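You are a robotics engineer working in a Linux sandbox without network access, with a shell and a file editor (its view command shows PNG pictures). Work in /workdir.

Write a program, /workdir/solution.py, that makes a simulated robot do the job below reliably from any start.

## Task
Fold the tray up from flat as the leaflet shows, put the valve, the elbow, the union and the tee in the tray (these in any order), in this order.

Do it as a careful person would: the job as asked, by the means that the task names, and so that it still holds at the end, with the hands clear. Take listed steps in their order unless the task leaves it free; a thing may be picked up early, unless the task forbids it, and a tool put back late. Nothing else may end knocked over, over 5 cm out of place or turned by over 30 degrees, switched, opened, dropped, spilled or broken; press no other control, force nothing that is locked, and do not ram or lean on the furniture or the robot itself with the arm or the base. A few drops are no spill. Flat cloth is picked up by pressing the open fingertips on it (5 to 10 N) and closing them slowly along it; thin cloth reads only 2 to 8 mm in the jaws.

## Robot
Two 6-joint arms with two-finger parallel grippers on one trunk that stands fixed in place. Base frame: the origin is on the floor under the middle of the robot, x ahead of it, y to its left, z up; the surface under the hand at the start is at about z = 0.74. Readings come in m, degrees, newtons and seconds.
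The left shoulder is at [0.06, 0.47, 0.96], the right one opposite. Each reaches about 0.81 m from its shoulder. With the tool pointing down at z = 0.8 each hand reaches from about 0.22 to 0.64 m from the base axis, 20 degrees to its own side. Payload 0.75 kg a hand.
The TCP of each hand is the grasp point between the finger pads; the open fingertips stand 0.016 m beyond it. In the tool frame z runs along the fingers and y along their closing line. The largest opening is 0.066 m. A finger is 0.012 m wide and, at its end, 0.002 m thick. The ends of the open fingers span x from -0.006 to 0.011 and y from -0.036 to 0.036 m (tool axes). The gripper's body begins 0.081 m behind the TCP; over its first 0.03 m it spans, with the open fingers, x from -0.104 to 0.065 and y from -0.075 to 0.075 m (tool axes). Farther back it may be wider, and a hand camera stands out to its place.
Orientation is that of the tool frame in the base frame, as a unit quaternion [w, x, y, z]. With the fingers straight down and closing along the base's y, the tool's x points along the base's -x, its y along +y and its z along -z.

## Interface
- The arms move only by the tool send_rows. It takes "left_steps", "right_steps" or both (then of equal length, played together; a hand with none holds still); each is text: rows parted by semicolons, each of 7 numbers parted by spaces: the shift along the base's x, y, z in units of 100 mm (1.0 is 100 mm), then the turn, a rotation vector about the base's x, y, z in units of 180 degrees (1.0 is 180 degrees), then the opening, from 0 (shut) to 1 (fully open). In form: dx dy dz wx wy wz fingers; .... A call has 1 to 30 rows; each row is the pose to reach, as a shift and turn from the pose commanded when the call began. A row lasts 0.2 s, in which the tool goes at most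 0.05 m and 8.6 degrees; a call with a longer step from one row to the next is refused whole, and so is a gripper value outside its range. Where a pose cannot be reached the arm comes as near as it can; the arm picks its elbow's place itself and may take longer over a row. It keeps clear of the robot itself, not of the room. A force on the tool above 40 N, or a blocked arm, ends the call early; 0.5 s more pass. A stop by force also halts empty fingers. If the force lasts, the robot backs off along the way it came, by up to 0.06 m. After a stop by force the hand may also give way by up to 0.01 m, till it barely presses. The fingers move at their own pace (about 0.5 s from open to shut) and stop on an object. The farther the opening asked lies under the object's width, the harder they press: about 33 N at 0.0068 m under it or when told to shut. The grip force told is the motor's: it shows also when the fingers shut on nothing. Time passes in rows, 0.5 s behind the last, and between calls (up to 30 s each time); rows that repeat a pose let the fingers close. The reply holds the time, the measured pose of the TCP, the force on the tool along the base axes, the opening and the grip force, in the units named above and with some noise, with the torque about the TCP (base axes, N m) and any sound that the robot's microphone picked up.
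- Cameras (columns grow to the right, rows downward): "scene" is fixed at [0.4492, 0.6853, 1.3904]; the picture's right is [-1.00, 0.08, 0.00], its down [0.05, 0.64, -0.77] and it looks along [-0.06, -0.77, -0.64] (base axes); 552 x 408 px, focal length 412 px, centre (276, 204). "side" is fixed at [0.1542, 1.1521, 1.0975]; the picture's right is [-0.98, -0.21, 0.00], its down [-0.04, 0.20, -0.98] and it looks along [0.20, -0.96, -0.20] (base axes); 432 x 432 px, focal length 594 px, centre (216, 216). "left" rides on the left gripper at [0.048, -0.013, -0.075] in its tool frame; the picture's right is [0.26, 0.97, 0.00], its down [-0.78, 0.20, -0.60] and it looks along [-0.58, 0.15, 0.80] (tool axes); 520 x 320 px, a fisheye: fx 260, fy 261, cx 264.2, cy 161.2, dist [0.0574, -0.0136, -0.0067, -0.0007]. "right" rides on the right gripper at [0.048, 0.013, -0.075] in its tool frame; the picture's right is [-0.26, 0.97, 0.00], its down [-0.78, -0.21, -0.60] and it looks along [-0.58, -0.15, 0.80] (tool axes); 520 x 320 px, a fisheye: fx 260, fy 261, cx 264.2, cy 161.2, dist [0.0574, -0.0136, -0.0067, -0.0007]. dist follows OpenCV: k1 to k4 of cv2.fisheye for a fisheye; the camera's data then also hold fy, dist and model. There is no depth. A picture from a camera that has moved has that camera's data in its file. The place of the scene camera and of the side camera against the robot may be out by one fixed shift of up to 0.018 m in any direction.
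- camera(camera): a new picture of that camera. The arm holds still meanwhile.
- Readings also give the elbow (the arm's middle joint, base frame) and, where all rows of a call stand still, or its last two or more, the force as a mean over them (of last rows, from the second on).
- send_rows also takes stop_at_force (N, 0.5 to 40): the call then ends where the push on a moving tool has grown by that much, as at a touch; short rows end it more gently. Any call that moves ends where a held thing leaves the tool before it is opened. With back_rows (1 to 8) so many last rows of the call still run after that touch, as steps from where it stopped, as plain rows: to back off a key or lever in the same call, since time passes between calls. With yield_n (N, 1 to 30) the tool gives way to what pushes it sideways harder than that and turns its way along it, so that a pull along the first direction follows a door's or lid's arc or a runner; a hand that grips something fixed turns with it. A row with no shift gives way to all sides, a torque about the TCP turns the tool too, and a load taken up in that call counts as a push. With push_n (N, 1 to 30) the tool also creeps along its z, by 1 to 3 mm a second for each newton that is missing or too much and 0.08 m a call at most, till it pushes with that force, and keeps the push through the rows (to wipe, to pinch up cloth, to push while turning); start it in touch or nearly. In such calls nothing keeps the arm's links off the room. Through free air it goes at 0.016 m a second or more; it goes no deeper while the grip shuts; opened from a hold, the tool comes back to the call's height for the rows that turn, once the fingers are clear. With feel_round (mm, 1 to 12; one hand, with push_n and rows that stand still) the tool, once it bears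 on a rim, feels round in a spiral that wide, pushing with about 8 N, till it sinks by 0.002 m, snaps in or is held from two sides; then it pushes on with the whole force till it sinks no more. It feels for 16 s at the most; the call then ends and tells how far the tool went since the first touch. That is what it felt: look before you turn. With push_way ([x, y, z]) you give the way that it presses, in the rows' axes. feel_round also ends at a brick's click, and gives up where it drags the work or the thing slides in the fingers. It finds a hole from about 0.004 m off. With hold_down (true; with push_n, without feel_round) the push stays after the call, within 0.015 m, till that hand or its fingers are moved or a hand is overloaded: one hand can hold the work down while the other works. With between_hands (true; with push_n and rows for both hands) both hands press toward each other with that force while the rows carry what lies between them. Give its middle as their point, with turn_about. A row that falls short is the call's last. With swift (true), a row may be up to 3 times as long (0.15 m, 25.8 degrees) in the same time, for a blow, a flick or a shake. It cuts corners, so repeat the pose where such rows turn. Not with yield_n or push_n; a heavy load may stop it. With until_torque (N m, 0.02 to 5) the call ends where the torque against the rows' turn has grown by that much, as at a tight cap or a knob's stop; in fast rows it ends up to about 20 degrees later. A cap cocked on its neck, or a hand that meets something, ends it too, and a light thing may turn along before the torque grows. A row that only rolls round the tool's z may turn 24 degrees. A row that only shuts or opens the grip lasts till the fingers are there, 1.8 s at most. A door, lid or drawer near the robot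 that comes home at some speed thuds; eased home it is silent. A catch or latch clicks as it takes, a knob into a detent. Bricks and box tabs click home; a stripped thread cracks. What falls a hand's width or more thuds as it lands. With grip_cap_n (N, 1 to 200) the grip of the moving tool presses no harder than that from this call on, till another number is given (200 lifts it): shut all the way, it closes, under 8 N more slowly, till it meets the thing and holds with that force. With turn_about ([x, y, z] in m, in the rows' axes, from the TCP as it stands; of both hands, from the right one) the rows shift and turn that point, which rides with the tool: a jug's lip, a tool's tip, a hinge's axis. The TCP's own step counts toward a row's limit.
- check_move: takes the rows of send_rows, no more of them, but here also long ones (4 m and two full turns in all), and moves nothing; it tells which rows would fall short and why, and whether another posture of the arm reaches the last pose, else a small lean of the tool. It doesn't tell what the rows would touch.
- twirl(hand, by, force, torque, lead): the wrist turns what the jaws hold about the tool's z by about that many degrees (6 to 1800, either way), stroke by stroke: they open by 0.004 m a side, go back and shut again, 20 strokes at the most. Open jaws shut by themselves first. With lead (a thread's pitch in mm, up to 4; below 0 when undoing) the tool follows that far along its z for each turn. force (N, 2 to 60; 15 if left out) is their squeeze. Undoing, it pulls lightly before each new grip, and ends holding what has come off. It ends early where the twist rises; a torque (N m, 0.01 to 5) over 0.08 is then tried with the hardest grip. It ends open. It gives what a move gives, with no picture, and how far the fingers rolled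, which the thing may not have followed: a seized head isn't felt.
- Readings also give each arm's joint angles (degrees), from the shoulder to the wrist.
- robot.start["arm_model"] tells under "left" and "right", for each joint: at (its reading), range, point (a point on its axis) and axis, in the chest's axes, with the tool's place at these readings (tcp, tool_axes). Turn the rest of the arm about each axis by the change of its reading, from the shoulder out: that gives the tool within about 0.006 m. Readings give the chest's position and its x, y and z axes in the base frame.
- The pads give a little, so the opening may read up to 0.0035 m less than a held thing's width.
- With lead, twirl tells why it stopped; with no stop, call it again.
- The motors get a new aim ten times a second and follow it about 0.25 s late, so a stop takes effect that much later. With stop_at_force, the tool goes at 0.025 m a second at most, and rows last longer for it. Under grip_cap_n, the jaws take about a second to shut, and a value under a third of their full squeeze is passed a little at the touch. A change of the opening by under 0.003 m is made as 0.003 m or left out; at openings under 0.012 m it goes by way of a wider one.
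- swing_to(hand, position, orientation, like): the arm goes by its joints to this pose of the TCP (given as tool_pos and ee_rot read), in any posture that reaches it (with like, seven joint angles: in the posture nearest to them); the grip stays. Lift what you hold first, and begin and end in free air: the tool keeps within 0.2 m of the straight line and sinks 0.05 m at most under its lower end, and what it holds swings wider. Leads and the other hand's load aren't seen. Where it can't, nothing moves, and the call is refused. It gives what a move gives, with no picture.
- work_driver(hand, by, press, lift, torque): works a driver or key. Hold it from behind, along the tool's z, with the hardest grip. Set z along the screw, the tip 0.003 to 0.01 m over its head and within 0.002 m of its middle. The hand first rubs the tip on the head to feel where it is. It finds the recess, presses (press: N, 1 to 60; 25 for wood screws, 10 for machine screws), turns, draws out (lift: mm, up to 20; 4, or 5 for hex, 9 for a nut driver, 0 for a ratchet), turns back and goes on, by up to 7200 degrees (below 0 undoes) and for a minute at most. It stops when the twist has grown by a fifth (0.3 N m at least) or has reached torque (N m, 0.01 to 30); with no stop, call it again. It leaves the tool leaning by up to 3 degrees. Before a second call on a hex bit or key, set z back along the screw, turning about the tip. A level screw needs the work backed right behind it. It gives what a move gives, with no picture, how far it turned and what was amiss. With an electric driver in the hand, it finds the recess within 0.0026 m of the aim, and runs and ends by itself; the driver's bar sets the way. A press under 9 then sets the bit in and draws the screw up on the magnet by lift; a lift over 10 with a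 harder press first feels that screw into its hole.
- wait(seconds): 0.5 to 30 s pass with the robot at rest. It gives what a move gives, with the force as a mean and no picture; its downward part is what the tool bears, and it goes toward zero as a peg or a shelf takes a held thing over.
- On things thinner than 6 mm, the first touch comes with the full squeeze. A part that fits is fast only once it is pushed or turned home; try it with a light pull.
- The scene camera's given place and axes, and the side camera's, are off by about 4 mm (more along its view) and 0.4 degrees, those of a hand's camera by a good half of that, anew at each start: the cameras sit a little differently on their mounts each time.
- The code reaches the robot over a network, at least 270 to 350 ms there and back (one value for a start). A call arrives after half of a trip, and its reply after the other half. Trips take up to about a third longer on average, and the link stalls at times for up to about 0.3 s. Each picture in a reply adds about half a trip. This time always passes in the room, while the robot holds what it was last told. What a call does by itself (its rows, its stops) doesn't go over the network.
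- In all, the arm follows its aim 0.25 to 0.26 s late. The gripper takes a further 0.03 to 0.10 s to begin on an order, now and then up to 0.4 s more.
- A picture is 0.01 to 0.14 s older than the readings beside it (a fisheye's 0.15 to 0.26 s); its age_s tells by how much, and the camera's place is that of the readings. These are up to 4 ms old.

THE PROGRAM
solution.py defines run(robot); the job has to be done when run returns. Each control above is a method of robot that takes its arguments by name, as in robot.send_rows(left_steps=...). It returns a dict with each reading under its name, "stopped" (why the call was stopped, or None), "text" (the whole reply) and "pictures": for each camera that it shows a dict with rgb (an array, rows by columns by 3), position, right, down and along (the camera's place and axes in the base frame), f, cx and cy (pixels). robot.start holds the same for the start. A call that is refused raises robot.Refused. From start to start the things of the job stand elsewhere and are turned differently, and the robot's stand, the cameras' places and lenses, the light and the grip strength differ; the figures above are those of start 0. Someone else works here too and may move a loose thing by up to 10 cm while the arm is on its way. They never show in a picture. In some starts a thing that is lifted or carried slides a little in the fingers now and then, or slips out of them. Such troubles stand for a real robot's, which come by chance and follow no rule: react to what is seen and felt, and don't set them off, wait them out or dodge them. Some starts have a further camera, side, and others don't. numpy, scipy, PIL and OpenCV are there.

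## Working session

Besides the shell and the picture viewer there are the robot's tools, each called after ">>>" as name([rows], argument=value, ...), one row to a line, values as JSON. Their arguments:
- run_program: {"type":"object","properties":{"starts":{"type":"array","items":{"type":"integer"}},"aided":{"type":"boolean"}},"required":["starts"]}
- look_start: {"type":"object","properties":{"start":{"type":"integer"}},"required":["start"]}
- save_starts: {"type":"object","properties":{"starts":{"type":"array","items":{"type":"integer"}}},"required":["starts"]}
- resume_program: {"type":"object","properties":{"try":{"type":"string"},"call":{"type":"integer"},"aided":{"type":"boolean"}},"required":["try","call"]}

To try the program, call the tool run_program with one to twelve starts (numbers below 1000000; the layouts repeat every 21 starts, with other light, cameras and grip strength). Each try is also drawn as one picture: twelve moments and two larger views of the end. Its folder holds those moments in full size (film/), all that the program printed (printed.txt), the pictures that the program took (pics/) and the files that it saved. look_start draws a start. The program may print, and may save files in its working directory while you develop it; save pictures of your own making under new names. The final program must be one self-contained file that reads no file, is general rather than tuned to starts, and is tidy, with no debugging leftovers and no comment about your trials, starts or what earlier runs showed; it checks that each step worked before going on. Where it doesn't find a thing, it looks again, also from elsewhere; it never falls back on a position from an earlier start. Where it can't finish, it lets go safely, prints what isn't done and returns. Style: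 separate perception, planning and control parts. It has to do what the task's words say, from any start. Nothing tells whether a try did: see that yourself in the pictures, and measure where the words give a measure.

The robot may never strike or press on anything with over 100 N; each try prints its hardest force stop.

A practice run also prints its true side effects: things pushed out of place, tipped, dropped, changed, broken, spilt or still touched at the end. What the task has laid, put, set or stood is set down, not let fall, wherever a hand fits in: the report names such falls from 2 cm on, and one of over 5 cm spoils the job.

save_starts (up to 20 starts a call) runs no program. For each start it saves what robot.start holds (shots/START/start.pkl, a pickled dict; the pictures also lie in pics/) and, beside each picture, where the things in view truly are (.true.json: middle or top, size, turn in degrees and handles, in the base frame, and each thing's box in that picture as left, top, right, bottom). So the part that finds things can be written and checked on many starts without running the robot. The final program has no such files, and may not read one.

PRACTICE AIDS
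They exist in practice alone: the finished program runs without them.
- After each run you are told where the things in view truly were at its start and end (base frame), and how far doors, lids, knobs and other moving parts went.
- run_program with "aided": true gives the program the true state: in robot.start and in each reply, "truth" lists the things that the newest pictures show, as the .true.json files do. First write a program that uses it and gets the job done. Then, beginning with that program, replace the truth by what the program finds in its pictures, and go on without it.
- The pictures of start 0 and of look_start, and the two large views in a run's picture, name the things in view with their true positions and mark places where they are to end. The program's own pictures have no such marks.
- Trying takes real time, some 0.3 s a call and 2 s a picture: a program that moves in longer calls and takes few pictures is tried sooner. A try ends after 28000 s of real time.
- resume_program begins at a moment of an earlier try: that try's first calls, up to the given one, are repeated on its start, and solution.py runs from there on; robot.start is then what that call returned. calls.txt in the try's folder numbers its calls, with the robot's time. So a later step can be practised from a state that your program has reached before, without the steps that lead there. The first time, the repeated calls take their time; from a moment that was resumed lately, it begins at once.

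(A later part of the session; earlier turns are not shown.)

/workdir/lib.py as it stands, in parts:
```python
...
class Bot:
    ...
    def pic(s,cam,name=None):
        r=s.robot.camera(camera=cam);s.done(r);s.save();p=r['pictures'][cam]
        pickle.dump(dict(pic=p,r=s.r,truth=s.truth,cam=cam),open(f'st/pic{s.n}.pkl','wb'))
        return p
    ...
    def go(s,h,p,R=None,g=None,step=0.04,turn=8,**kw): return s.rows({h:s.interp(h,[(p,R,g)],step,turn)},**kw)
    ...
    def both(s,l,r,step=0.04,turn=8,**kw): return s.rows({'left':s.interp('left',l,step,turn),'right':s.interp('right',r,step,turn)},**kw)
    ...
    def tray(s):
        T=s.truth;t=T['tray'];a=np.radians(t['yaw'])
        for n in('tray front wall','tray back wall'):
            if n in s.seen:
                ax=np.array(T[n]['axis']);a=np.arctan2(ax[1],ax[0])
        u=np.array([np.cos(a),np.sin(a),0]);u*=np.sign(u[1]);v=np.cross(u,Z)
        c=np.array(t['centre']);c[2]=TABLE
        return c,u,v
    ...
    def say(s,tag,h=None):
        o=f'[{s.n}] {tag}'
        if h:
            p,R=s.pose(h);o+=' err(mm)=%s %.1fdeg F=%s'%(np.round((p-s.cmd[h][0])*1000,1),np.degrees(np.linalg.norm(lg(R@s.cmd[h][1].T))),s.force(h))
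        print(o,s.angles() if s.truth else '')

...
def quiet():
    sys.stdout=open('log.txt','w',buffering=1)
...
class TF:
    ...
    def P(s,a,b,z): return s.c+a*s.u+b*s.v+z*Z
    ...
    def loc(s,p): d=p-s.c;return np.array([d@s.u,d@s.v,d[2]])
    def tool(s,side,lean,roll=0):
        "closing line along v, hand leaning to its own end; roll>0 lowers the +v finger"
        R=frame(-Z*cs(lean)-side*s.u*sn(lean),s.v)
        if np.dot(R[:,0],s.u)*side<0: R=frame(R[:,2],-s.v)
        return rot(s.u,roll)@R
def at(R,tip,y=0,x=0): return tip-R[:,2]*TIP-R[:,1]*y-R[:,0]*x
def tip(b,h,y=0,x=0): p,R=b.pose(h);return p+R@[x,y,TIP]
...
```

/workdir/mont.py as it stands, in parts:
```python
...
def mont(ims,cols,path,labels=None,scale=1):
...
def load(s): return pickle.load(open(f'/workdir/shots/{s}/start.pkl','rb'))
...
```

```bash
cd /workdir; ls; cat lib.py; cat solution.py; cat last.sh show.py mont.py
```

```text
__pycache__
jerr.py
jfit.py
last.sh
lib.py
mont.py
pics
runs
shots
show.py
solution.py
start0
v
import numpy as np, pickle, time, os, cv2
from scipy.spatial.transform import Rotation as Rot
np.set_printoptions(precision=4,suppress=True,linewidth=200)
Z=np.array([0,0,1.]);TABLE=0.74;TIP=0.016
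def unit(v): v=np.asarray(v,float);return v/np.linalg.norm(v)
def rv(v): return Rot.from_rotvec(v).as_matrix()
def lg(R): return Rot.from_matrix(R).as_rotvec()
def rot(ax,deg): return rv(unit(ax)*np.radians(deg))
def q2R(q): return Rot.from_quat([q[1],q[2],q[3],q[0]]).as_matrix()
def R2q(R): q=Rot.from_matrix(R).as_quat();return [q[3],q[0],q[1],q[2]]
def frame(z,y):
    z=unit(z);y=unit(y-z*np.dot(y,z));return np.column_stack([np.cross(y,z),y,z])
DOWN=frame(-Z,np.array([0,1.,0]))
class Kin:
    def __init__(s,m,chest=(0,0,0.96)):
        k=[0,1,3,4,5,6]
        s.q0=np.radians(m['at'])[k];s.lim=np.radians(m['range'])[k]
        s.pt=np.array(m['point'])[k]+chest;s.ax=np.array([unit(m['axis'][i]) for i in k])
        s.p0=np.array(m['tcp'])+chest;U,_,V=np.linalg.svd(np.array(m['tool_axes']).T);s.R0=U@V
    def fk(s,q):
        R=np.eye(3);t=np.zeros(3);P=[];A=[]
        for i in range(6):
            P.append(R@s.pt[i]+t);A.append(R@s.ax[i])
            Ri=rv(s.ax[i]*(q[i]-s.q0[i]));t=t+R@(s.pt[i]-Ri@s.pt[i]);R=R@Ri
        return R@s.p0+t,R@s.R0,np.array(P),np.array(A)
    def jac(s,q):
        p,R,P,A=s.fk(q);return np.vstack([np.cross(A,p-P).T,A.T])
    def ik(s,p,R,q=None,n=60):
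        q=s.q0.copy() if q is None else np.array(q)
        for _ in range(n):
            p1,R1,P,A=s.fk(q);e=np.r_[p-p1,0.2*lg(R@R1.T)]
            if np.linalg.norm(e)<1e-5:break
            J=np.vstack([np.cross(A,p1-P).T,0.2*A.T])
            d=J.T@np.linalg.solve(J@J.T+1e-4*np.eye(6),e)
            q=np.clip(q+d*min(1,0.4/np.abs(d).max()),s.lim[:,0],s.lim[:,1])
        return q,np.linalg.norm(e)
class Bot:
    def __init__(s,robot,state=None):
        s.robot=robot;s.r=robot.start;s.n=0;s.truth={};s.npic=0;s.log=[]
        if state:
            d=pickle.load(open(state,'rb'));s.cmd,s.grip,s.r,s.n=d['cmd'],d['grip'],d['r'],d['n'];s.extra=d['extra']
        else:
            s.cmd={h:s.pose(h) for h in('left','right')};s.grip={'left':1.,'right':1.};s.extra={'model':robot.start['arm_model']}
        s.kin={h:Kin(s.extra['model'][h]) for h in s.cmd}
        s.tr(robot.start)
    def tr(s,r):
        for t in r.get('truth',[]): s.truth[t['name']]=t
        s.seen=[t['name'] for t in r.get('truth',[])]
    def pose(s,h): return np.array(s.r[h+'_tool_pos']),q2R(s.r[h+'_ee_rot'])
    def q(s,h): return np.radians(s.r[h+'_joint angles'])[[0,1,3,4,5,6]]
    def force(s,h): return np.array(s.r.get(h+'_mean force',s.r[h+'_wrist_force']))
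    def done(s,r):
        s.n+=1;s.tr(r)
        if 'time' in r: s.r={k:v for k,v in r.items() if k!='pictures'}
        for l in r['text'].split('\n'):
            if 'sound' in l or 'heard' in l or 'short' in l: print('   !!',s.n,l[:200])
    def save(s):
        os.makedirs('st',exist_ok=True)
        pickle.dump(dict(cmd=s.cmd,grip=s.grip,r=s.r,n=s.n,extra=s.extra,truth=s.truth),open(f'st/{s.n}.pkl','wb'))
    def pic(s,cam,name=None):
        r=s.robot.camera(camera=cam);s.done(r);s.save();p=r['pictures'][cam]
        pickle.dump(dict(pic=p,r=s.r,truth=s.truth,cam=cam),open(f'st/pic{s.n}.pkl','wb'))
        return p
    def wait(s,t): s.done(s.robot.wait(seconds=t));s.save()
    def rows(s,paths,**kw):
        "paths: hand -> list of (p,R,grip)"
        n=max(len(v) for v in paths.values())
        paths={h:list(v)+[v[-1]]*(n-len(v)) for h,v in paths.items()}
        for a in range(0,n,30):
            arg={};m0={h:s.pose(h) for h in paths}
            for h,v in paths.items():
                p0,R0=s.cmd[h]
                arg[h+'_steps']=';'.join(' '.join('%.5f'%x for x in np.r_[(p-p0)*10,lg(R@R0.T)/np.pi,g]) for p,R,g in v[a:a+30])
            r=s.robot.send_rows(**arg,**kw);s.done(r)
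            for h,v in paths.items():
                seg=v[a:a+30]
                if r['stopped']:
                    import re
                    m=re.search(r'row (\d+)',r['stopped']);k=min(int(m.group(1))-1,len(seg)-1) if m else len(seg)-1
                    pts=[s.cmd[h]]+[(p,R) for p,R,g in seg[:k+1]];pm=s.pose(h)[0];best=None
                    for (pa,Ra),(pb,Rb) in list(zip(pts,pts[1:]))[-1:]:
                        d=pb-pa;t=np.dot(pm-pa,d)/max(d@d,1e-12) if d@d>1e-10 else 1
                        best=(pa+t*d,rv(lg(Rb@Ra.T)*np.clip(t,0,1))@Ra)
                    s.cmd[h]=best;s.grip[h]=seg[k][2]
                else: s.cmd[h]=seg[-1][:2];s.grip[h]=seg[-1][2]
                if 'push_n' in kw:
                    p,R=s.cmd[h];w=unit(kw.get('push_way',R[:,2]));s.cmd[h]=(p+w*np.dot(s.pose(h)[0]-p,w),R)
            s.save()
            if r['stopped']: return r['stopped']
    def interp(s,h,way,step=0.04,turn=8):
        p0,R0=s.cmd[h];g0=s.grip[h];out=[]
        for w in way:
            p,R=w[0],w[1];g=w[2] if len(w)>2 and w[2] is not None else g0
            p=np.array(p,float);R=R0 if R is None else R;d=lg(R@R0.T)
            n=max(1,int(np.ceil(max(np.linalg.norm(p-p0)/step,np.degrees(np.linalg.norm(d))/turn)-1e-6)))
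            out+=[(p0+(p-p0)*i/n,rv(d*i/n)@R0,g) for i in range(1,n+1)]
            p0,R0,g0=p,R,g
        return out
    def go(s,h,p,R=None,g=None,step=0.04,turn=8,**kw): return s.rows({h:s.interp(h,[(p,R,g)],step,turn)},**kw)
    def via(s,h,way,step=0.04,turn=8,**kw): return s.rows({h:s.interp(h,way,step,turn)},**kw)
    def both(s,l,r,step=0.04,turn=8,**kw): return s.rows({'left':s.interp('left',l,step,turn),'right':s.interp('right',r,step,turn)},**kw)
    def by(s,h,d,g=None,**kw): return s.go(h,s.cmd[h][0]+d,None,g,**kw)
    def tray(s):
        T=s.truth;t=T['tray'];a=np.radians(t['yaw'])
        for n in('tray front wall','tray back wall'):
            if n in s.seen:
                ax=np.array(T[n]['axis']);a=np.arctan2(ax[1],ax[0])
        u=np.array([np.cos(a),np.sin(a),0]);u*=np.sign(u[1]);v=np.cross(u,Z)
        c=np.array(t['centre']);c[2]=TABLE
        return c,u,v
    def angles(s):
        ab={'right':'R','left':'L','front':'f','back':'b','wall':'','ear':'e','outer':'O','inner':'I','top':'T','tray':''}
        o=[(''.join(ab[w] for w in n.split()),t['now']) for n,t in s.truth.items() if 'now' in t and n in s.seen]
        t=s.truth['tray']
        return ' '.join('%s=%.0f'%x for x in sorted(o) if abs(x[1])>0.4)+' | %s y%s t%s'%(t['centre'],t['yaw'],t['tilt'])
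    def say(s,tag,h=None):
        o=f'[{s.n}] {tag}'
        if h:
            p,R=s.pose(h);o+=' err(mm)=%s %.1fdeg F=%s'%(np.round((p-s.cmd[h][0])*1000,1),np.degrees(np.linalg.norm(lg(R@s.cmd[h][1].T))),s.force(h))
        print(o,s.angles() if s.truth else '')

import sys
def quiet():
    sys.stdout=open('log.txt','w',buffering=1)
def cs(d): return np.cos(np.radians(d))
def sn(d): return np.sin(np.radians(d))
class TF:
    "tray frame"
    def __init__(s,c,u,v): s.c,s.u,s.v=c,u,v
    def P(s,a,b,z): return s.c+a*s.u+b*s.v+z*Z
    def D(s,a,b,z): return a*s.u+b*s.v+z*Z
    def loc(s,p): d=p-s.c;return np.array([d@s.u,d@s.v,d[2]])
    def tool(s,side,lean,roll=0):
        "closing line along v, hand leaning to its own end; roll>0 lowers the +v finger"
        R=frame(-Z*cs(lean)-side*s.u*sn(lean),s.v)
        if np.dot(R[:,0],s.u)*side<0: R=frame(R[:,2],-s.v)
        return rot(s.u,roll)@R
def at(R,tip,y=0,x=0): return tip-R[:,2]*TIP-R[:,1]*y-R[:,0]*x
def tip(b,h,y=0,x=0): p,R=b.pose(h);return p+R@[x,y,TIP]
def utool(T,side,lean,roll=0):
    "closing line in the u-z plane, hand leaning to its own end, camera toward the robot"
    R=frame(-Z*cs(lean)-side*T.u*sn(lean),T.u)
    return rot(T.u,roll)@R
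def press(b,h,d,step=0.004,n=12,y=0,need=2):
    "step along d until the measured tip stalls for `need` steps"
    d=unit(d);k=0
    for i in range(n):
        p=tip(b,h,y);b.by(h,d*step);m=(tip(b,h,y)-p)@d
        k=k+1 if m<0.4*step else 0
        if k>=need:return True
    return False
import sys;sys.path.insert(0,'/workdir')
from lib import *
def run(robot):
    quiet();b=Bot(robot,'/workdir/runs/015_start0/st/25.pkl')
    T=TF(*b.tray());P=T.P;u,v=T.u,T.v
    for d in [(0,0.008),(-0.003,0.008),(-0.005,0.008),(-0.007,0.007),(-0.01,0.006),(-0.012,0.004),(-0.012,0.002),(-0.012,0.0)]:
        b.by('left',d[0]*u+d[1]*Z);b.say('up %s'%T.loc(tip(b,'left',0.033)),'left')
    b.pic('left');b.pic('scene');b.pic('side')
    for i in range(6):
        b.by('left',0.022*u);b.say('off %s'%T.loc(tip(b,'left',0.033)),'left')
    b.wait(5);b.say('wait');b.pic('left')
cd /workdir; r=$(ls runs | tail -1); echo $r; cat runs/$r/log.txt | cut -c1-220; tail -5 runs/$r/printed.txt | cut -c1-300; [ -n "$1" ] && python3 show.py ${r:0:3} "$@"
import sys,glob
from mont import *
run=glob.glob(f'/workdir/runs/{int(sys.argv[1]):03d}_*')[0]
cams=sys.argv[2].split(',') if len(sys.argv)>2 and sys.argv[2]!='all' else None
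lo,hi=(map(int,sys.argv[3].split('-')) if len(sys.argv)>3 else (0,9999))
cols=int(sys.argv[4]) if len(sys.argv)>4 else 3
sc=float(sys.argv[5]) if len(sys.argv)>5 else 1
fs=sorted((int(f.split('pic')[-1][:-4]),f) for f in glob.glob(run+'/st/pic*.pkl'))
D=[(n,pickle.load(open(f,'rb'))) for n,f in fs if lo<=n<=hi]
D=[(n,d) for n,d in D if not cams or d['cam'] in cams]
mont([d['pic']['rgb'] for n,d in D],cols,'/workdir/v/a.png',[n for n,d in D],sc)
import sys,cv2,numpy as np,pickle
def mont(ims,cols,path,labels=None,scale=1):
    h=max(i.shape[0] for i in ims);w=max(i.shape[1] for i in ims)
    rows=(len(ims)+cols-1)//cols
    M=np.zeros((rows*h,cols*w,3),np.uint8)
    for k,i in enumerate(ims):
        if i.ndim==2:i=np.dstack([i]*3)
        i=np.ascontiguousarray(i).copy()
        if labels: cv2.putText(i,str(labels[k]),(4,16),0,0.55,(255,0,0),2)
        r,c=divmod(k,cols);M[r*h:r*h+i.shape[0],c*w:c*w+i.shape[1]]=i
    if scale!=1:M=cv2.resize(M,None,fx=scale,fy=scale,interpolation=cv2.INTER_CUBIC if scale>1 else cv2.INTER_AREA)
    cv2.imwrite(path,M[...,::-1])
def load(s): return pickle.load(open(f'/workdir/shots/{s}/start.pkl','rb'))
def proj(p,X):
    d=np.asarray(X)-p['position'];x,y,z=d@p['right'],d@p['down'],d@p['along']
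    if p.get('model')=='fisheye':
        r=np.hypot(x,y)+1e-12;t=np.arctan2(r,z);k=p['dist'];t2=t*t
        td=t*(1+t2*(k[0]+t2*(k[1]+t2*(k[2]+t2*k[3]))))
        return np.stack([p['cx']+p['f']*td*x/r,p['cy']+p['fy']*td*y/r],-1)
    return np.stack([p['cx']+p['f']*x/z,p['cy']+p['f']*y/z],-1)
def top(p,z=0.74,x=(0.1,0.85),y=(-0.6,0.6),res=0.003):
    X,Y=np.meshgrid(np.arange(x[1],x[0],-res),np.arange(y[1],y[0],-res),indexing='ij')
    uv=proj(p,np.stack([X,Y,0*X+z],-1)).astype(np.float32)
    return cv2.remap(p['rgb'],uv[...,0]-.5,uv[...,1]-.5,cv2.INTER_LINEAR)
```

View /workdir/start0/pics/000_scene.png

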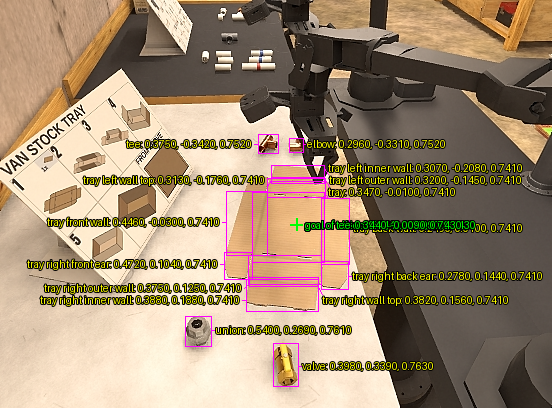

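```bash
cd /workdir; python3 -c "
from mont import *
ims=[load(s)['pictures']['scene']['rgb'] for s in range(21)]
mont(ims[:12],4,'v/a.png',list(range(12)),0.85)
mont(ims[12:],3,'v/b.png',list(range(12,21)),0.95)
"; cat shots/0/pics/*scene*.true.json | head -c 5000; ls runs
```

```text
{"time_s": 0.0, "things": [{"name": "tray", "centre": [0.347, -0.01, 0.741], "size": [0.216, 0.143, 0.003], "yaw": 78.0, "tilt": 0, "foot_top_z": [0.74, 0.743], "box": [252, 192, 324, 262]}, {"name": "valve", "centre": [0.398, 0.339, 0.763], "size": [0.054, 0.031, 0.046], "yaw": 95.0, "tilt": 0, "foot_top_z": [0.74, 0.786], "box": [273, 343, 298, 386]}, {"name": "tray inside", "top": [0.344, -0.009, 0.743], "size": [0.172, 0.116], "yaw": 78.0}, {"name": "elbow", "centre": [0.296, -0.331, 0.752], "size": [0.045, 0.045, 0.024], "yaw": -92.0, "tilt": 0, "foot_top_z": [0.74, 0.764], "box": [289, 138, 303, 152]}, {"name": "union", "centre": [0.54, 0.269, 0.761], "size": [0.041, 0.041, 0.043], "yaw": 174.0, "tilt": 0, "foot_top_z": [0.74, 0.783], "box": [185, 316, 211, 346]}, {"name": "tee", "centre": [0.375, -0.342, 0.752], "size": [0.066, 0.045, 0.024], "yaw": 66.0, "tilt": 0, "foot_top_z": [0.74, 0.764], "box": [258, 134, 278, 153]}, {"name": "tray right outer wall", "centre": [0.375, 0.125, 0.741], "moves": "turns", "axis": [0.98, -0.2, 0.0], "pivot": [0.369, 0.096, 0.741], "now": 0.0, "shut_open": [90.0, 0.0], "box": [248, 255, 321, 284]}, {"name": "tray right wall top", "centre": [0.382, 0.156, 0.741], "moves": "turns", "axis": [0.98, -0.2, 0.0], "pivot": [0.381, 0.153, 0.741], "now": 0.0, "shut_open": [90.0, 0.0], "box": [249, 277, 318, 286]}, {"name": "tray right back ear", "centre": [0.278, 0.144, 0.741], "handles": [[0.287, 0.17, 0.741]], "moves": "turns", "axis": [0.98, -0.2, 0.0], "pivot":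 [0.269, 0.113, 0.741], "now": 0.0, "shut_open": [90.0, 0.0], "box": [321, 261, 348, 289]}, {"name": "tray right inner wall", "centre": [0.388, 0.188, 0.741], "handles": [[0.392, 0.208, 0.741]], "moves": "turns", "axis": [0.98, -0.2, 0.0], "pivot": [0.382, 0.16, 0.741], "now": 0.0, "shut_open": [90.0, 0.0], "box": [246, 279, 318, 311]}, {"name": "tray back wall", "centre": [0.249, 0.01, 0.741], "moves": "turns", "axis": [0.2, 0.98, 0.0], "pivot": [0.277, 0.004, 0.741], "now": -0.0, "shut_open": [90.0, 0.0], "box": [321, 198, 349, 264]}, {"name": "tray right front ear", "centre": [0.472, 0.104, 0.741], "handles": [[0.474, 0.132, 0.741]], "moves": "turns", "axis": [0.98, -0.2, 0.0], "pivot": [0.468, 0.072, 0.741], "now": 0.0, "shut_open": [90.0, 0.0], "box": [224, 252, 252, 279]}, {"name": "tray front wall", "centre": [0.446, -0.03, 0.741], "moves": "turns", "axis": [-0.2, -0.98, 0.0], "pivot": [0.418, -0.024, 0.741], "now": 0.0, "shut_open": [90.0, 0.0], "box": [226, 191, 267, 255]}, {"name": "tray left outer wall", "centre": [0.32, -0.145, 0.741], "moves": "turns", "axis": [-0.98, 0.2, 0.0], "pivot": [0.326, -0.116, 0.741], "now": 0.0, "shut_open": [90.0, 0.0], "box": [267, 178, 325, 197]}, {"name": "tray left wall top", "centre": [0.313, -0.176, 0.741], "moves": "turns", "axis": [-0.98, 0.2, 0.0], "pivot": [0.314, -0.173, 0.741], "now": 0.0, "shut_open": [90.0, 0.0], "box": [271, 177, 324, 183]}, {"name": "tray left inner wall", "centre": [0.307, -0.208, 0.741], "handles": [[0.303, -0.228, 0.741]], "moves": "turns", "axis": [-0.98, 0.2, 0.0], "pivot": [0.313, -0.18, 0.741], "now": 0.0, "shut_open": [90.0, 0.0], "box": [271, 165, 324, 181]}]}003_start0
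004_start0
005_start0
006_start0
007_start0
008_start0
009_start0
010_start0
011_start0
012_start0
013_start0
014_start0
015_start0
016_start0
```

View /workdir/v/a.png

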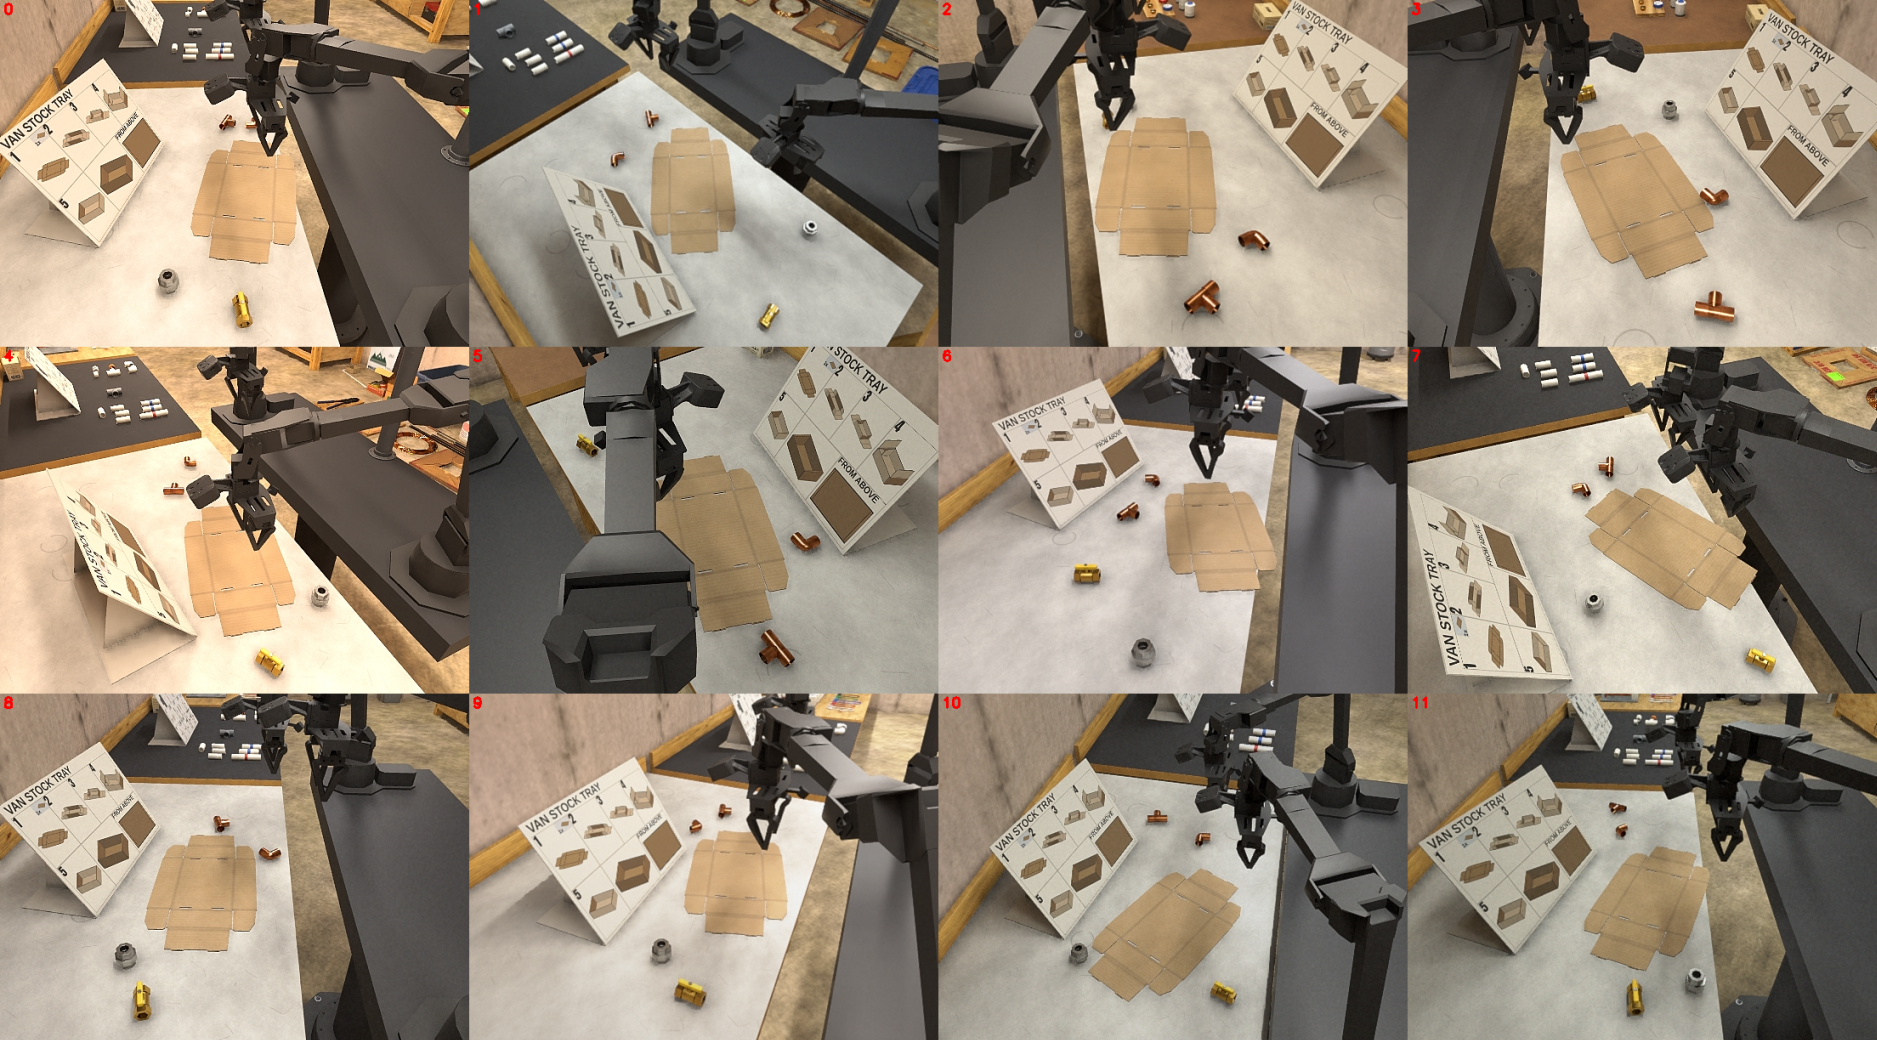

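View /workdir/v/b.png

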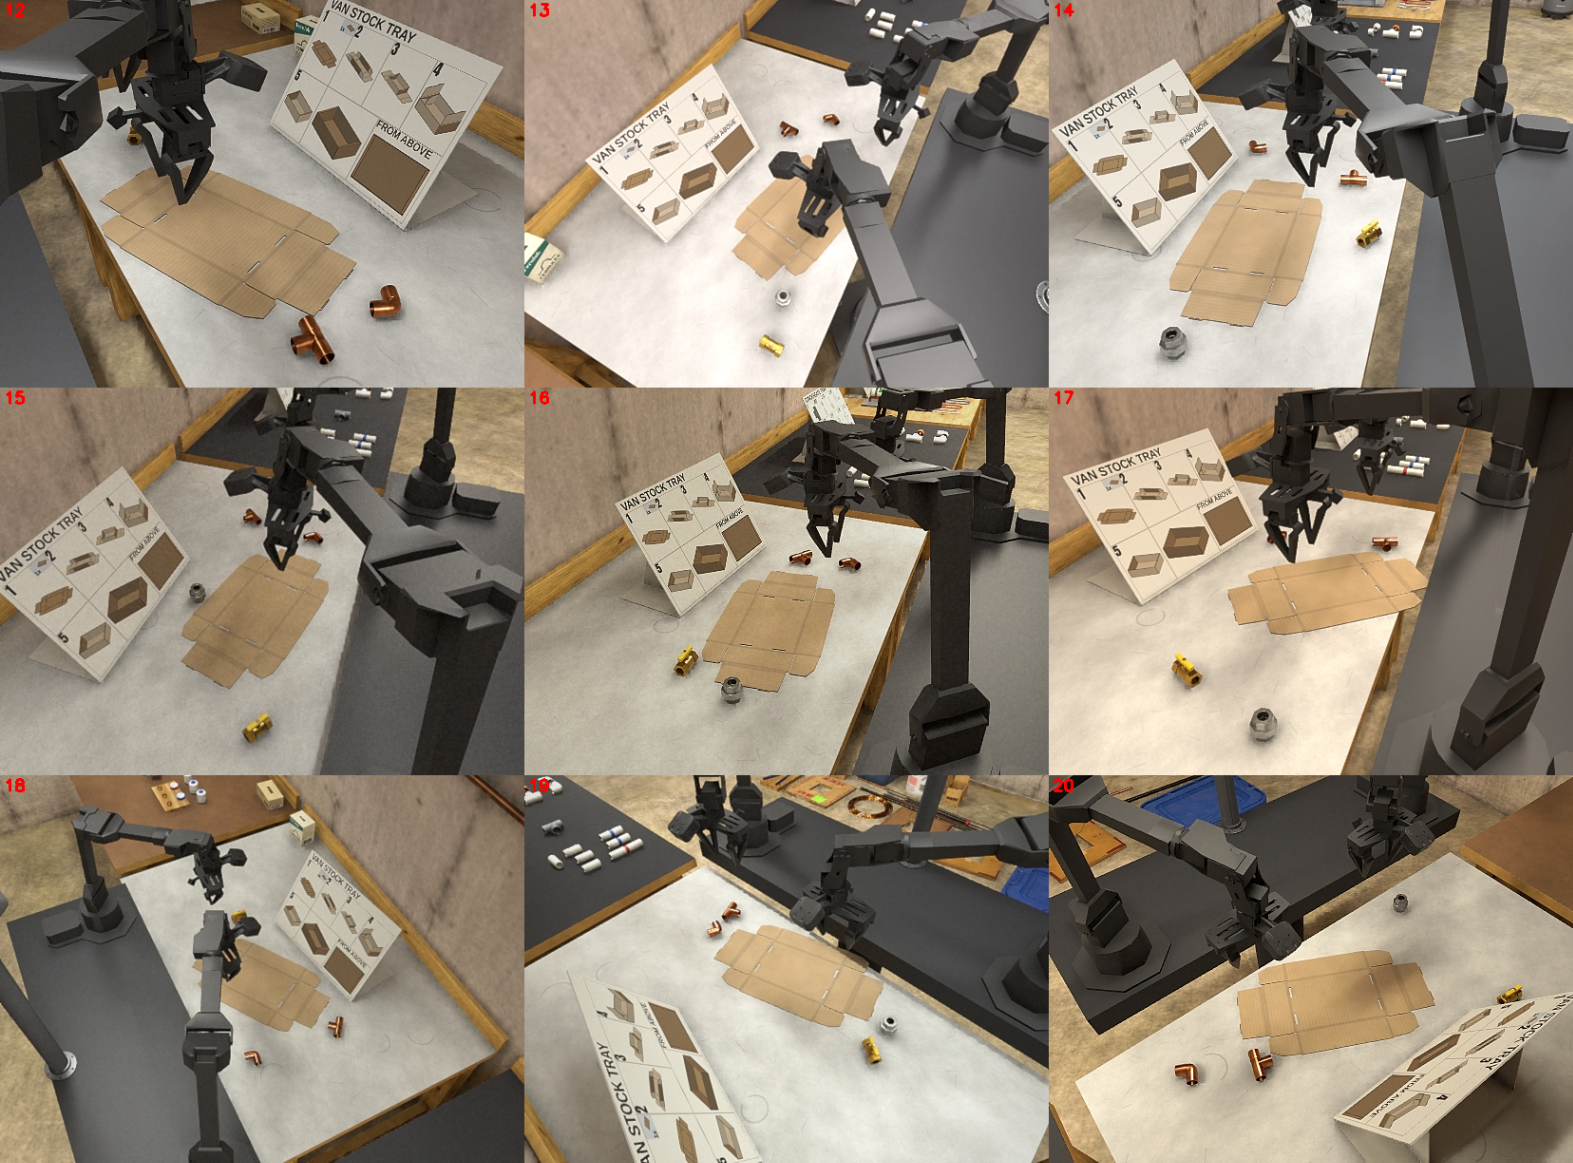

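```bash
cd /workdir; cat > solution.py <<'E'
import sys;sys.path.insert(0,'/workdir')
from lib import *
def run(robot):
    quiet();b=Bot(robot)
    T=TF(*b.tray());P=T.P;u,v=T.u,T.v
    # right pushes far wall, left holds
    Rh=T.tool(1,35);Rp=T.tool(-1,30,15)
    y=0.033*np.sign(Rp[:,1]@v)
    u0=-0.02
    b.both([(at(Rh,P(u0+0.03,-0.03,0.10)),Rh,0)],[(at(Rp,P(u0-0.06,0.145,0.10),y),Rp,1)])
    b.both([(at(Rh,P(u0+0.005,-0.03,0.02)),Rh,0)],[(at(Rp,P(u0,0.145,0.03),y),Rp,1)])
    b.say('over %s'%T.loc(tip(b,'left')),'left')
    b.go('left',at(Rh,P(u0+0.012,-0.035,-0.022)),step=0.01);b.say('hold %s'%T.loc(tip(b,'left')),'left')
    T=TF(*b.tray());P=T.P
    b.go('right',at(Rp,P(u0,0.142,-0.008),y),step=0.01);b.say('down %s'%T.loc(tip(b,'right',y)),'right')
    b.go('right',at(Rp,P(u0,0.120,-0.005),y),step=0.01);b.say('in %s'%T.loc(tip(b,'right',y)),'right')
    b.go('right',at(Rp,P(u0,0.100,-0.005),y),step=0.01);b.say('in %s'%T.loc(tip(b,'right',y)),'right')
    b.pic('right');b.pic('scene')
    for vv,z in [(0.098,0.005),(0.097,0.012),(0.095,0.019),(0.092,0.026),(0.089,0.033),(0.084,0.04),(0.078,0.045)]:
        b.go('right',at(Rp,P(u0,vv,z),y),step=0.004);b.say('up %s'%T.loc(tip(b,'right',y)),'right')
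    b.pic('right');b.pic('scene')
E
```

```text
(no output)
```

>>> run_program(starts=[0], aided=true)

```text
start 0: the program ran to its end; ended at 22 s after 17 calls; force stops 0; side effects: van tray is still touched; picture: runs/017_start0/film.png
truly, at the start (base frame, m): tray middle [0.347, -0.01, 0.741], turned 78.0 degrees; valve middle [0.398, 0.339, 0.763], turned 95.0 degrees; tray inside top [0.344, -0.009, 0.743], turned 78.0 degrees; elbow middle [0.296, -0.331, 0.752], turned -92.0 degrees; union middle [0.54, 0.269, 0.761], turned 174.0 degrees; tee middle [0.375, -0.342, 0.752], turned 66.0 degrees; tray right outer wall middle [0.375, 0.125, 0.741], turned to 0.0 degrees (shut 90.0, open 0.0); tray right wall top middle [0.382, 0.156, 0.741], turned to 0.0 degrees (shut 90.0, open 0.0); tray right back ear middle [0.278, 0.144, 0.741], turned to 0.0 degrees (shut 90.0, open 0.0); tray right inner wall middle [0.388, 0.188, 0.741], turned to 0.0 degrees (shut 90.0, open 0.0); tray back wall middle [0.249, 0.01, 0.741], turned to -0.0 degrees (shut 90.0, open 0.0); tray right front ear middle [0.472, 0.104, 0.741], turned to 0.0 degrees (shut 90.0, open 0.0); tray front wall middle [0.446, -0.03, 0.741], turned to 0.0 degrees (shut 90.0, open 0.0); tray left outer wall middle [0.32, -0.145, 0.741], turned to 0.0 degrees (shut 90.0, open 0.0); tray left wall top middle [0.313, -0.176, 0.741], turned to 0.0 degrees (shut 90.0, open 0.0); tray left inner wall middle [0.307, -0.208, 0.741], turned to 0.0 degrees (shut 90.0, open 0.0)
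truly, at the end (base frame, m): tray middle [0.342, -0.021, 0.741], turned 75.0 degrees; valve middle [0.398, 0.339, 0.763], turned 95.0 degrees; tray inside top [0.338, -0.02, 0.743], turned 75.0 degrees; elbow middle [0.296, -0.331, 0.752], turned -92.0 degrees; union middle [0.54, 0.269, 0.761], turned 174.0 degrees; tee middle [0.375, -0.342, 0.752], turned 66.0 degrees; tray back wall middle [0.245, 0.005, 0.742], turned to 0.0 degrees (shut 90.0, open 0.0); tray front wall middle [0.439, -0.047, 0.742], turned to 0.1 degrees (shut 90.0, open 0.0); tray left front ear middle [0.402, -0.179, 0.742], turned to 0.0 degrees (shut 90.0, open 0.0); tray left outer wall middle [0.306, -0.154, 0.742], turned to 0.0 degrees (shut 90.0, open 0.0); tray right outer wall middle [0.378, 0.112, 0.742], turned to 0.2 degrees (shut 90.0, open 0.0); tray left back ear middle [0.21, -0.127, 0.742], turned to 0.0 degrees (shut 90.0, open 0.0); tray right back ear middle [0.282, 0.137, 0.742], turned to 0.0 degrees (shut 90.0, open 0.0); tray left wall top middle [0.297, -0.185, 0.742], turned to -0.0 degrees (shut 90.0, open 0.0); tray right wall top middle [0.386, 0.143, 0.742], turned to 0.0 degrees (shut 90.0, open 0.0); tray right front ear middle [0.474, 0.085, 0.742], turned to 0.0 degrees (shut 90.0, open 0.0)
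truly, parts that move: tray right outer wall turns from 90 (shut) to 0 (open) degrees: 0 at the start, 0 to 0.2 on the way, 0.2 at the end; tray right wall top turns from 90 (shut) to 0 (open) degrees: 0 at the start, 0 to 0 on the way, 0 at the end; tray right back ear turns from 90 (shut) to 0 (open) degrees: 0 at the start, 0 to 0 on the way, 0 at the end; tray right inner wall turns from 90 (shut) to 0 (open) degrees: 0 at the start, 0 to 0 on the way, 0 at the end; tray back wall turns from 90 (shut) to 0 (open) degrees: -0 at the start, -0 to -0 on the way, 0 at the end; tray right front ear turns from 90 (shut) to 0 (open) degrees: 0 at the start, 0 to 0 on the way, 0 at the end; tray front wall turns from 90 (shut) to 0 (open) degrees: 0 at the start, 0 to 10.8 on the way, 0.1 at the end; tray left outer wall turns from 90 (shut) to 0 (open) degrees: 0 at the start, 0 to 0 on the way, 0 at the end
```

```bash
cd /workdir; rm -f v/a.png; ./last.sh all 0-99 2 1
```

```text
017_start0
[2] over [-0.0089 -0.0338  0.0186] err(mm)=[-1.9  6.5 -1.4] 2.2deg F=[-1.8  2.6  0.8]  | [0.347, -0.01, 0.741] y78.0 t0
[3] hold [-0.0157 -0.0289  0.0062] err(mm)=[ 4.8 -8.3 27.8] 2.5deg F=[-3.6  8.  22.2]  | [0.35, -0.016, 0.741] y78.0 t0
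[4] down [-0.0237  0.1376  0.0046] err(mm)=[-4.3 -3.2 13.5] 2.0deg F=[-13.  -13.1  20.7]  | [0.35, -0.016, 0.741] y78.0 t0
[5] in [-0.0237  0.1367  0.005 ] err(mm)=[15.5 -6.8 10. ] 2.1deg F=[5.6 2.2 8.4]  | [0.35, -0.016, 0.741] y78.0 t0
[6] in [-0.0277  0.1309  0.0054] err(mm)=[ 28.2 -12.9   9.9] 3.5deg F=[13.7  3.7  3.5]  | [0.349, -0.017, 0.741] y78.0 t0
[9] up [-0.0337  0.127   0.0055] err(mm)=[ 25.4 -18.    0.2] 3.1deg F=[12.4  1.6 -0.5]  | [0.346, -0.019, 0.741] y77.0 t0
[10] up [-0.0363  0.1249  0.007 ] err(mm)=[ 24.  -20.3  -5. ] 2.9deg F=[11.8 -0.1 -3.9] f=2 | [0.344, -0.02, 0.741] y76.0 t0
[11] up [-0.0381  0.1234  0.0117] err(mm)=[ 24.2 -21.9  -7.2] 3.0deg F=[11.3 -0.1 -3.5] f=6 | [0.343, -0.02, 0.741] y76.0 t0
[12] up [-0.0398  0.1216  0.0161] err(mm)=[ 25.2 -23.6  -9.6] 3.3deg F=[11.9  1.1 -4.1] f=11 | [0.342, -0.021, 0.741] y75.0 t0
[13] up [-0.024   0.0826  0.021 ] err(mm)=[ -6.3  -3.  -11. ] 2.1deg F=[ 2.5  2.6 -2.8]  | [0.342, -0.021, 0.741] y75.0 t0
[14] up [-0.0254  0.082   0.0288] err(mm)=[ -2.3  -4.9 -10.2] 2.0deg F=[ 3.   2.2 -1.6]  | [0.342, -0.021, 0.741] y75.0 t0
[15] up [-0.0257  0.0768  0.0339] err(mm)=[ -1.5  -5.3 -10. ] 2.1deg F=[ 2.9  2.  -2. ]  | [0.342, -0.021, 0.741] y75.0 t0
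```

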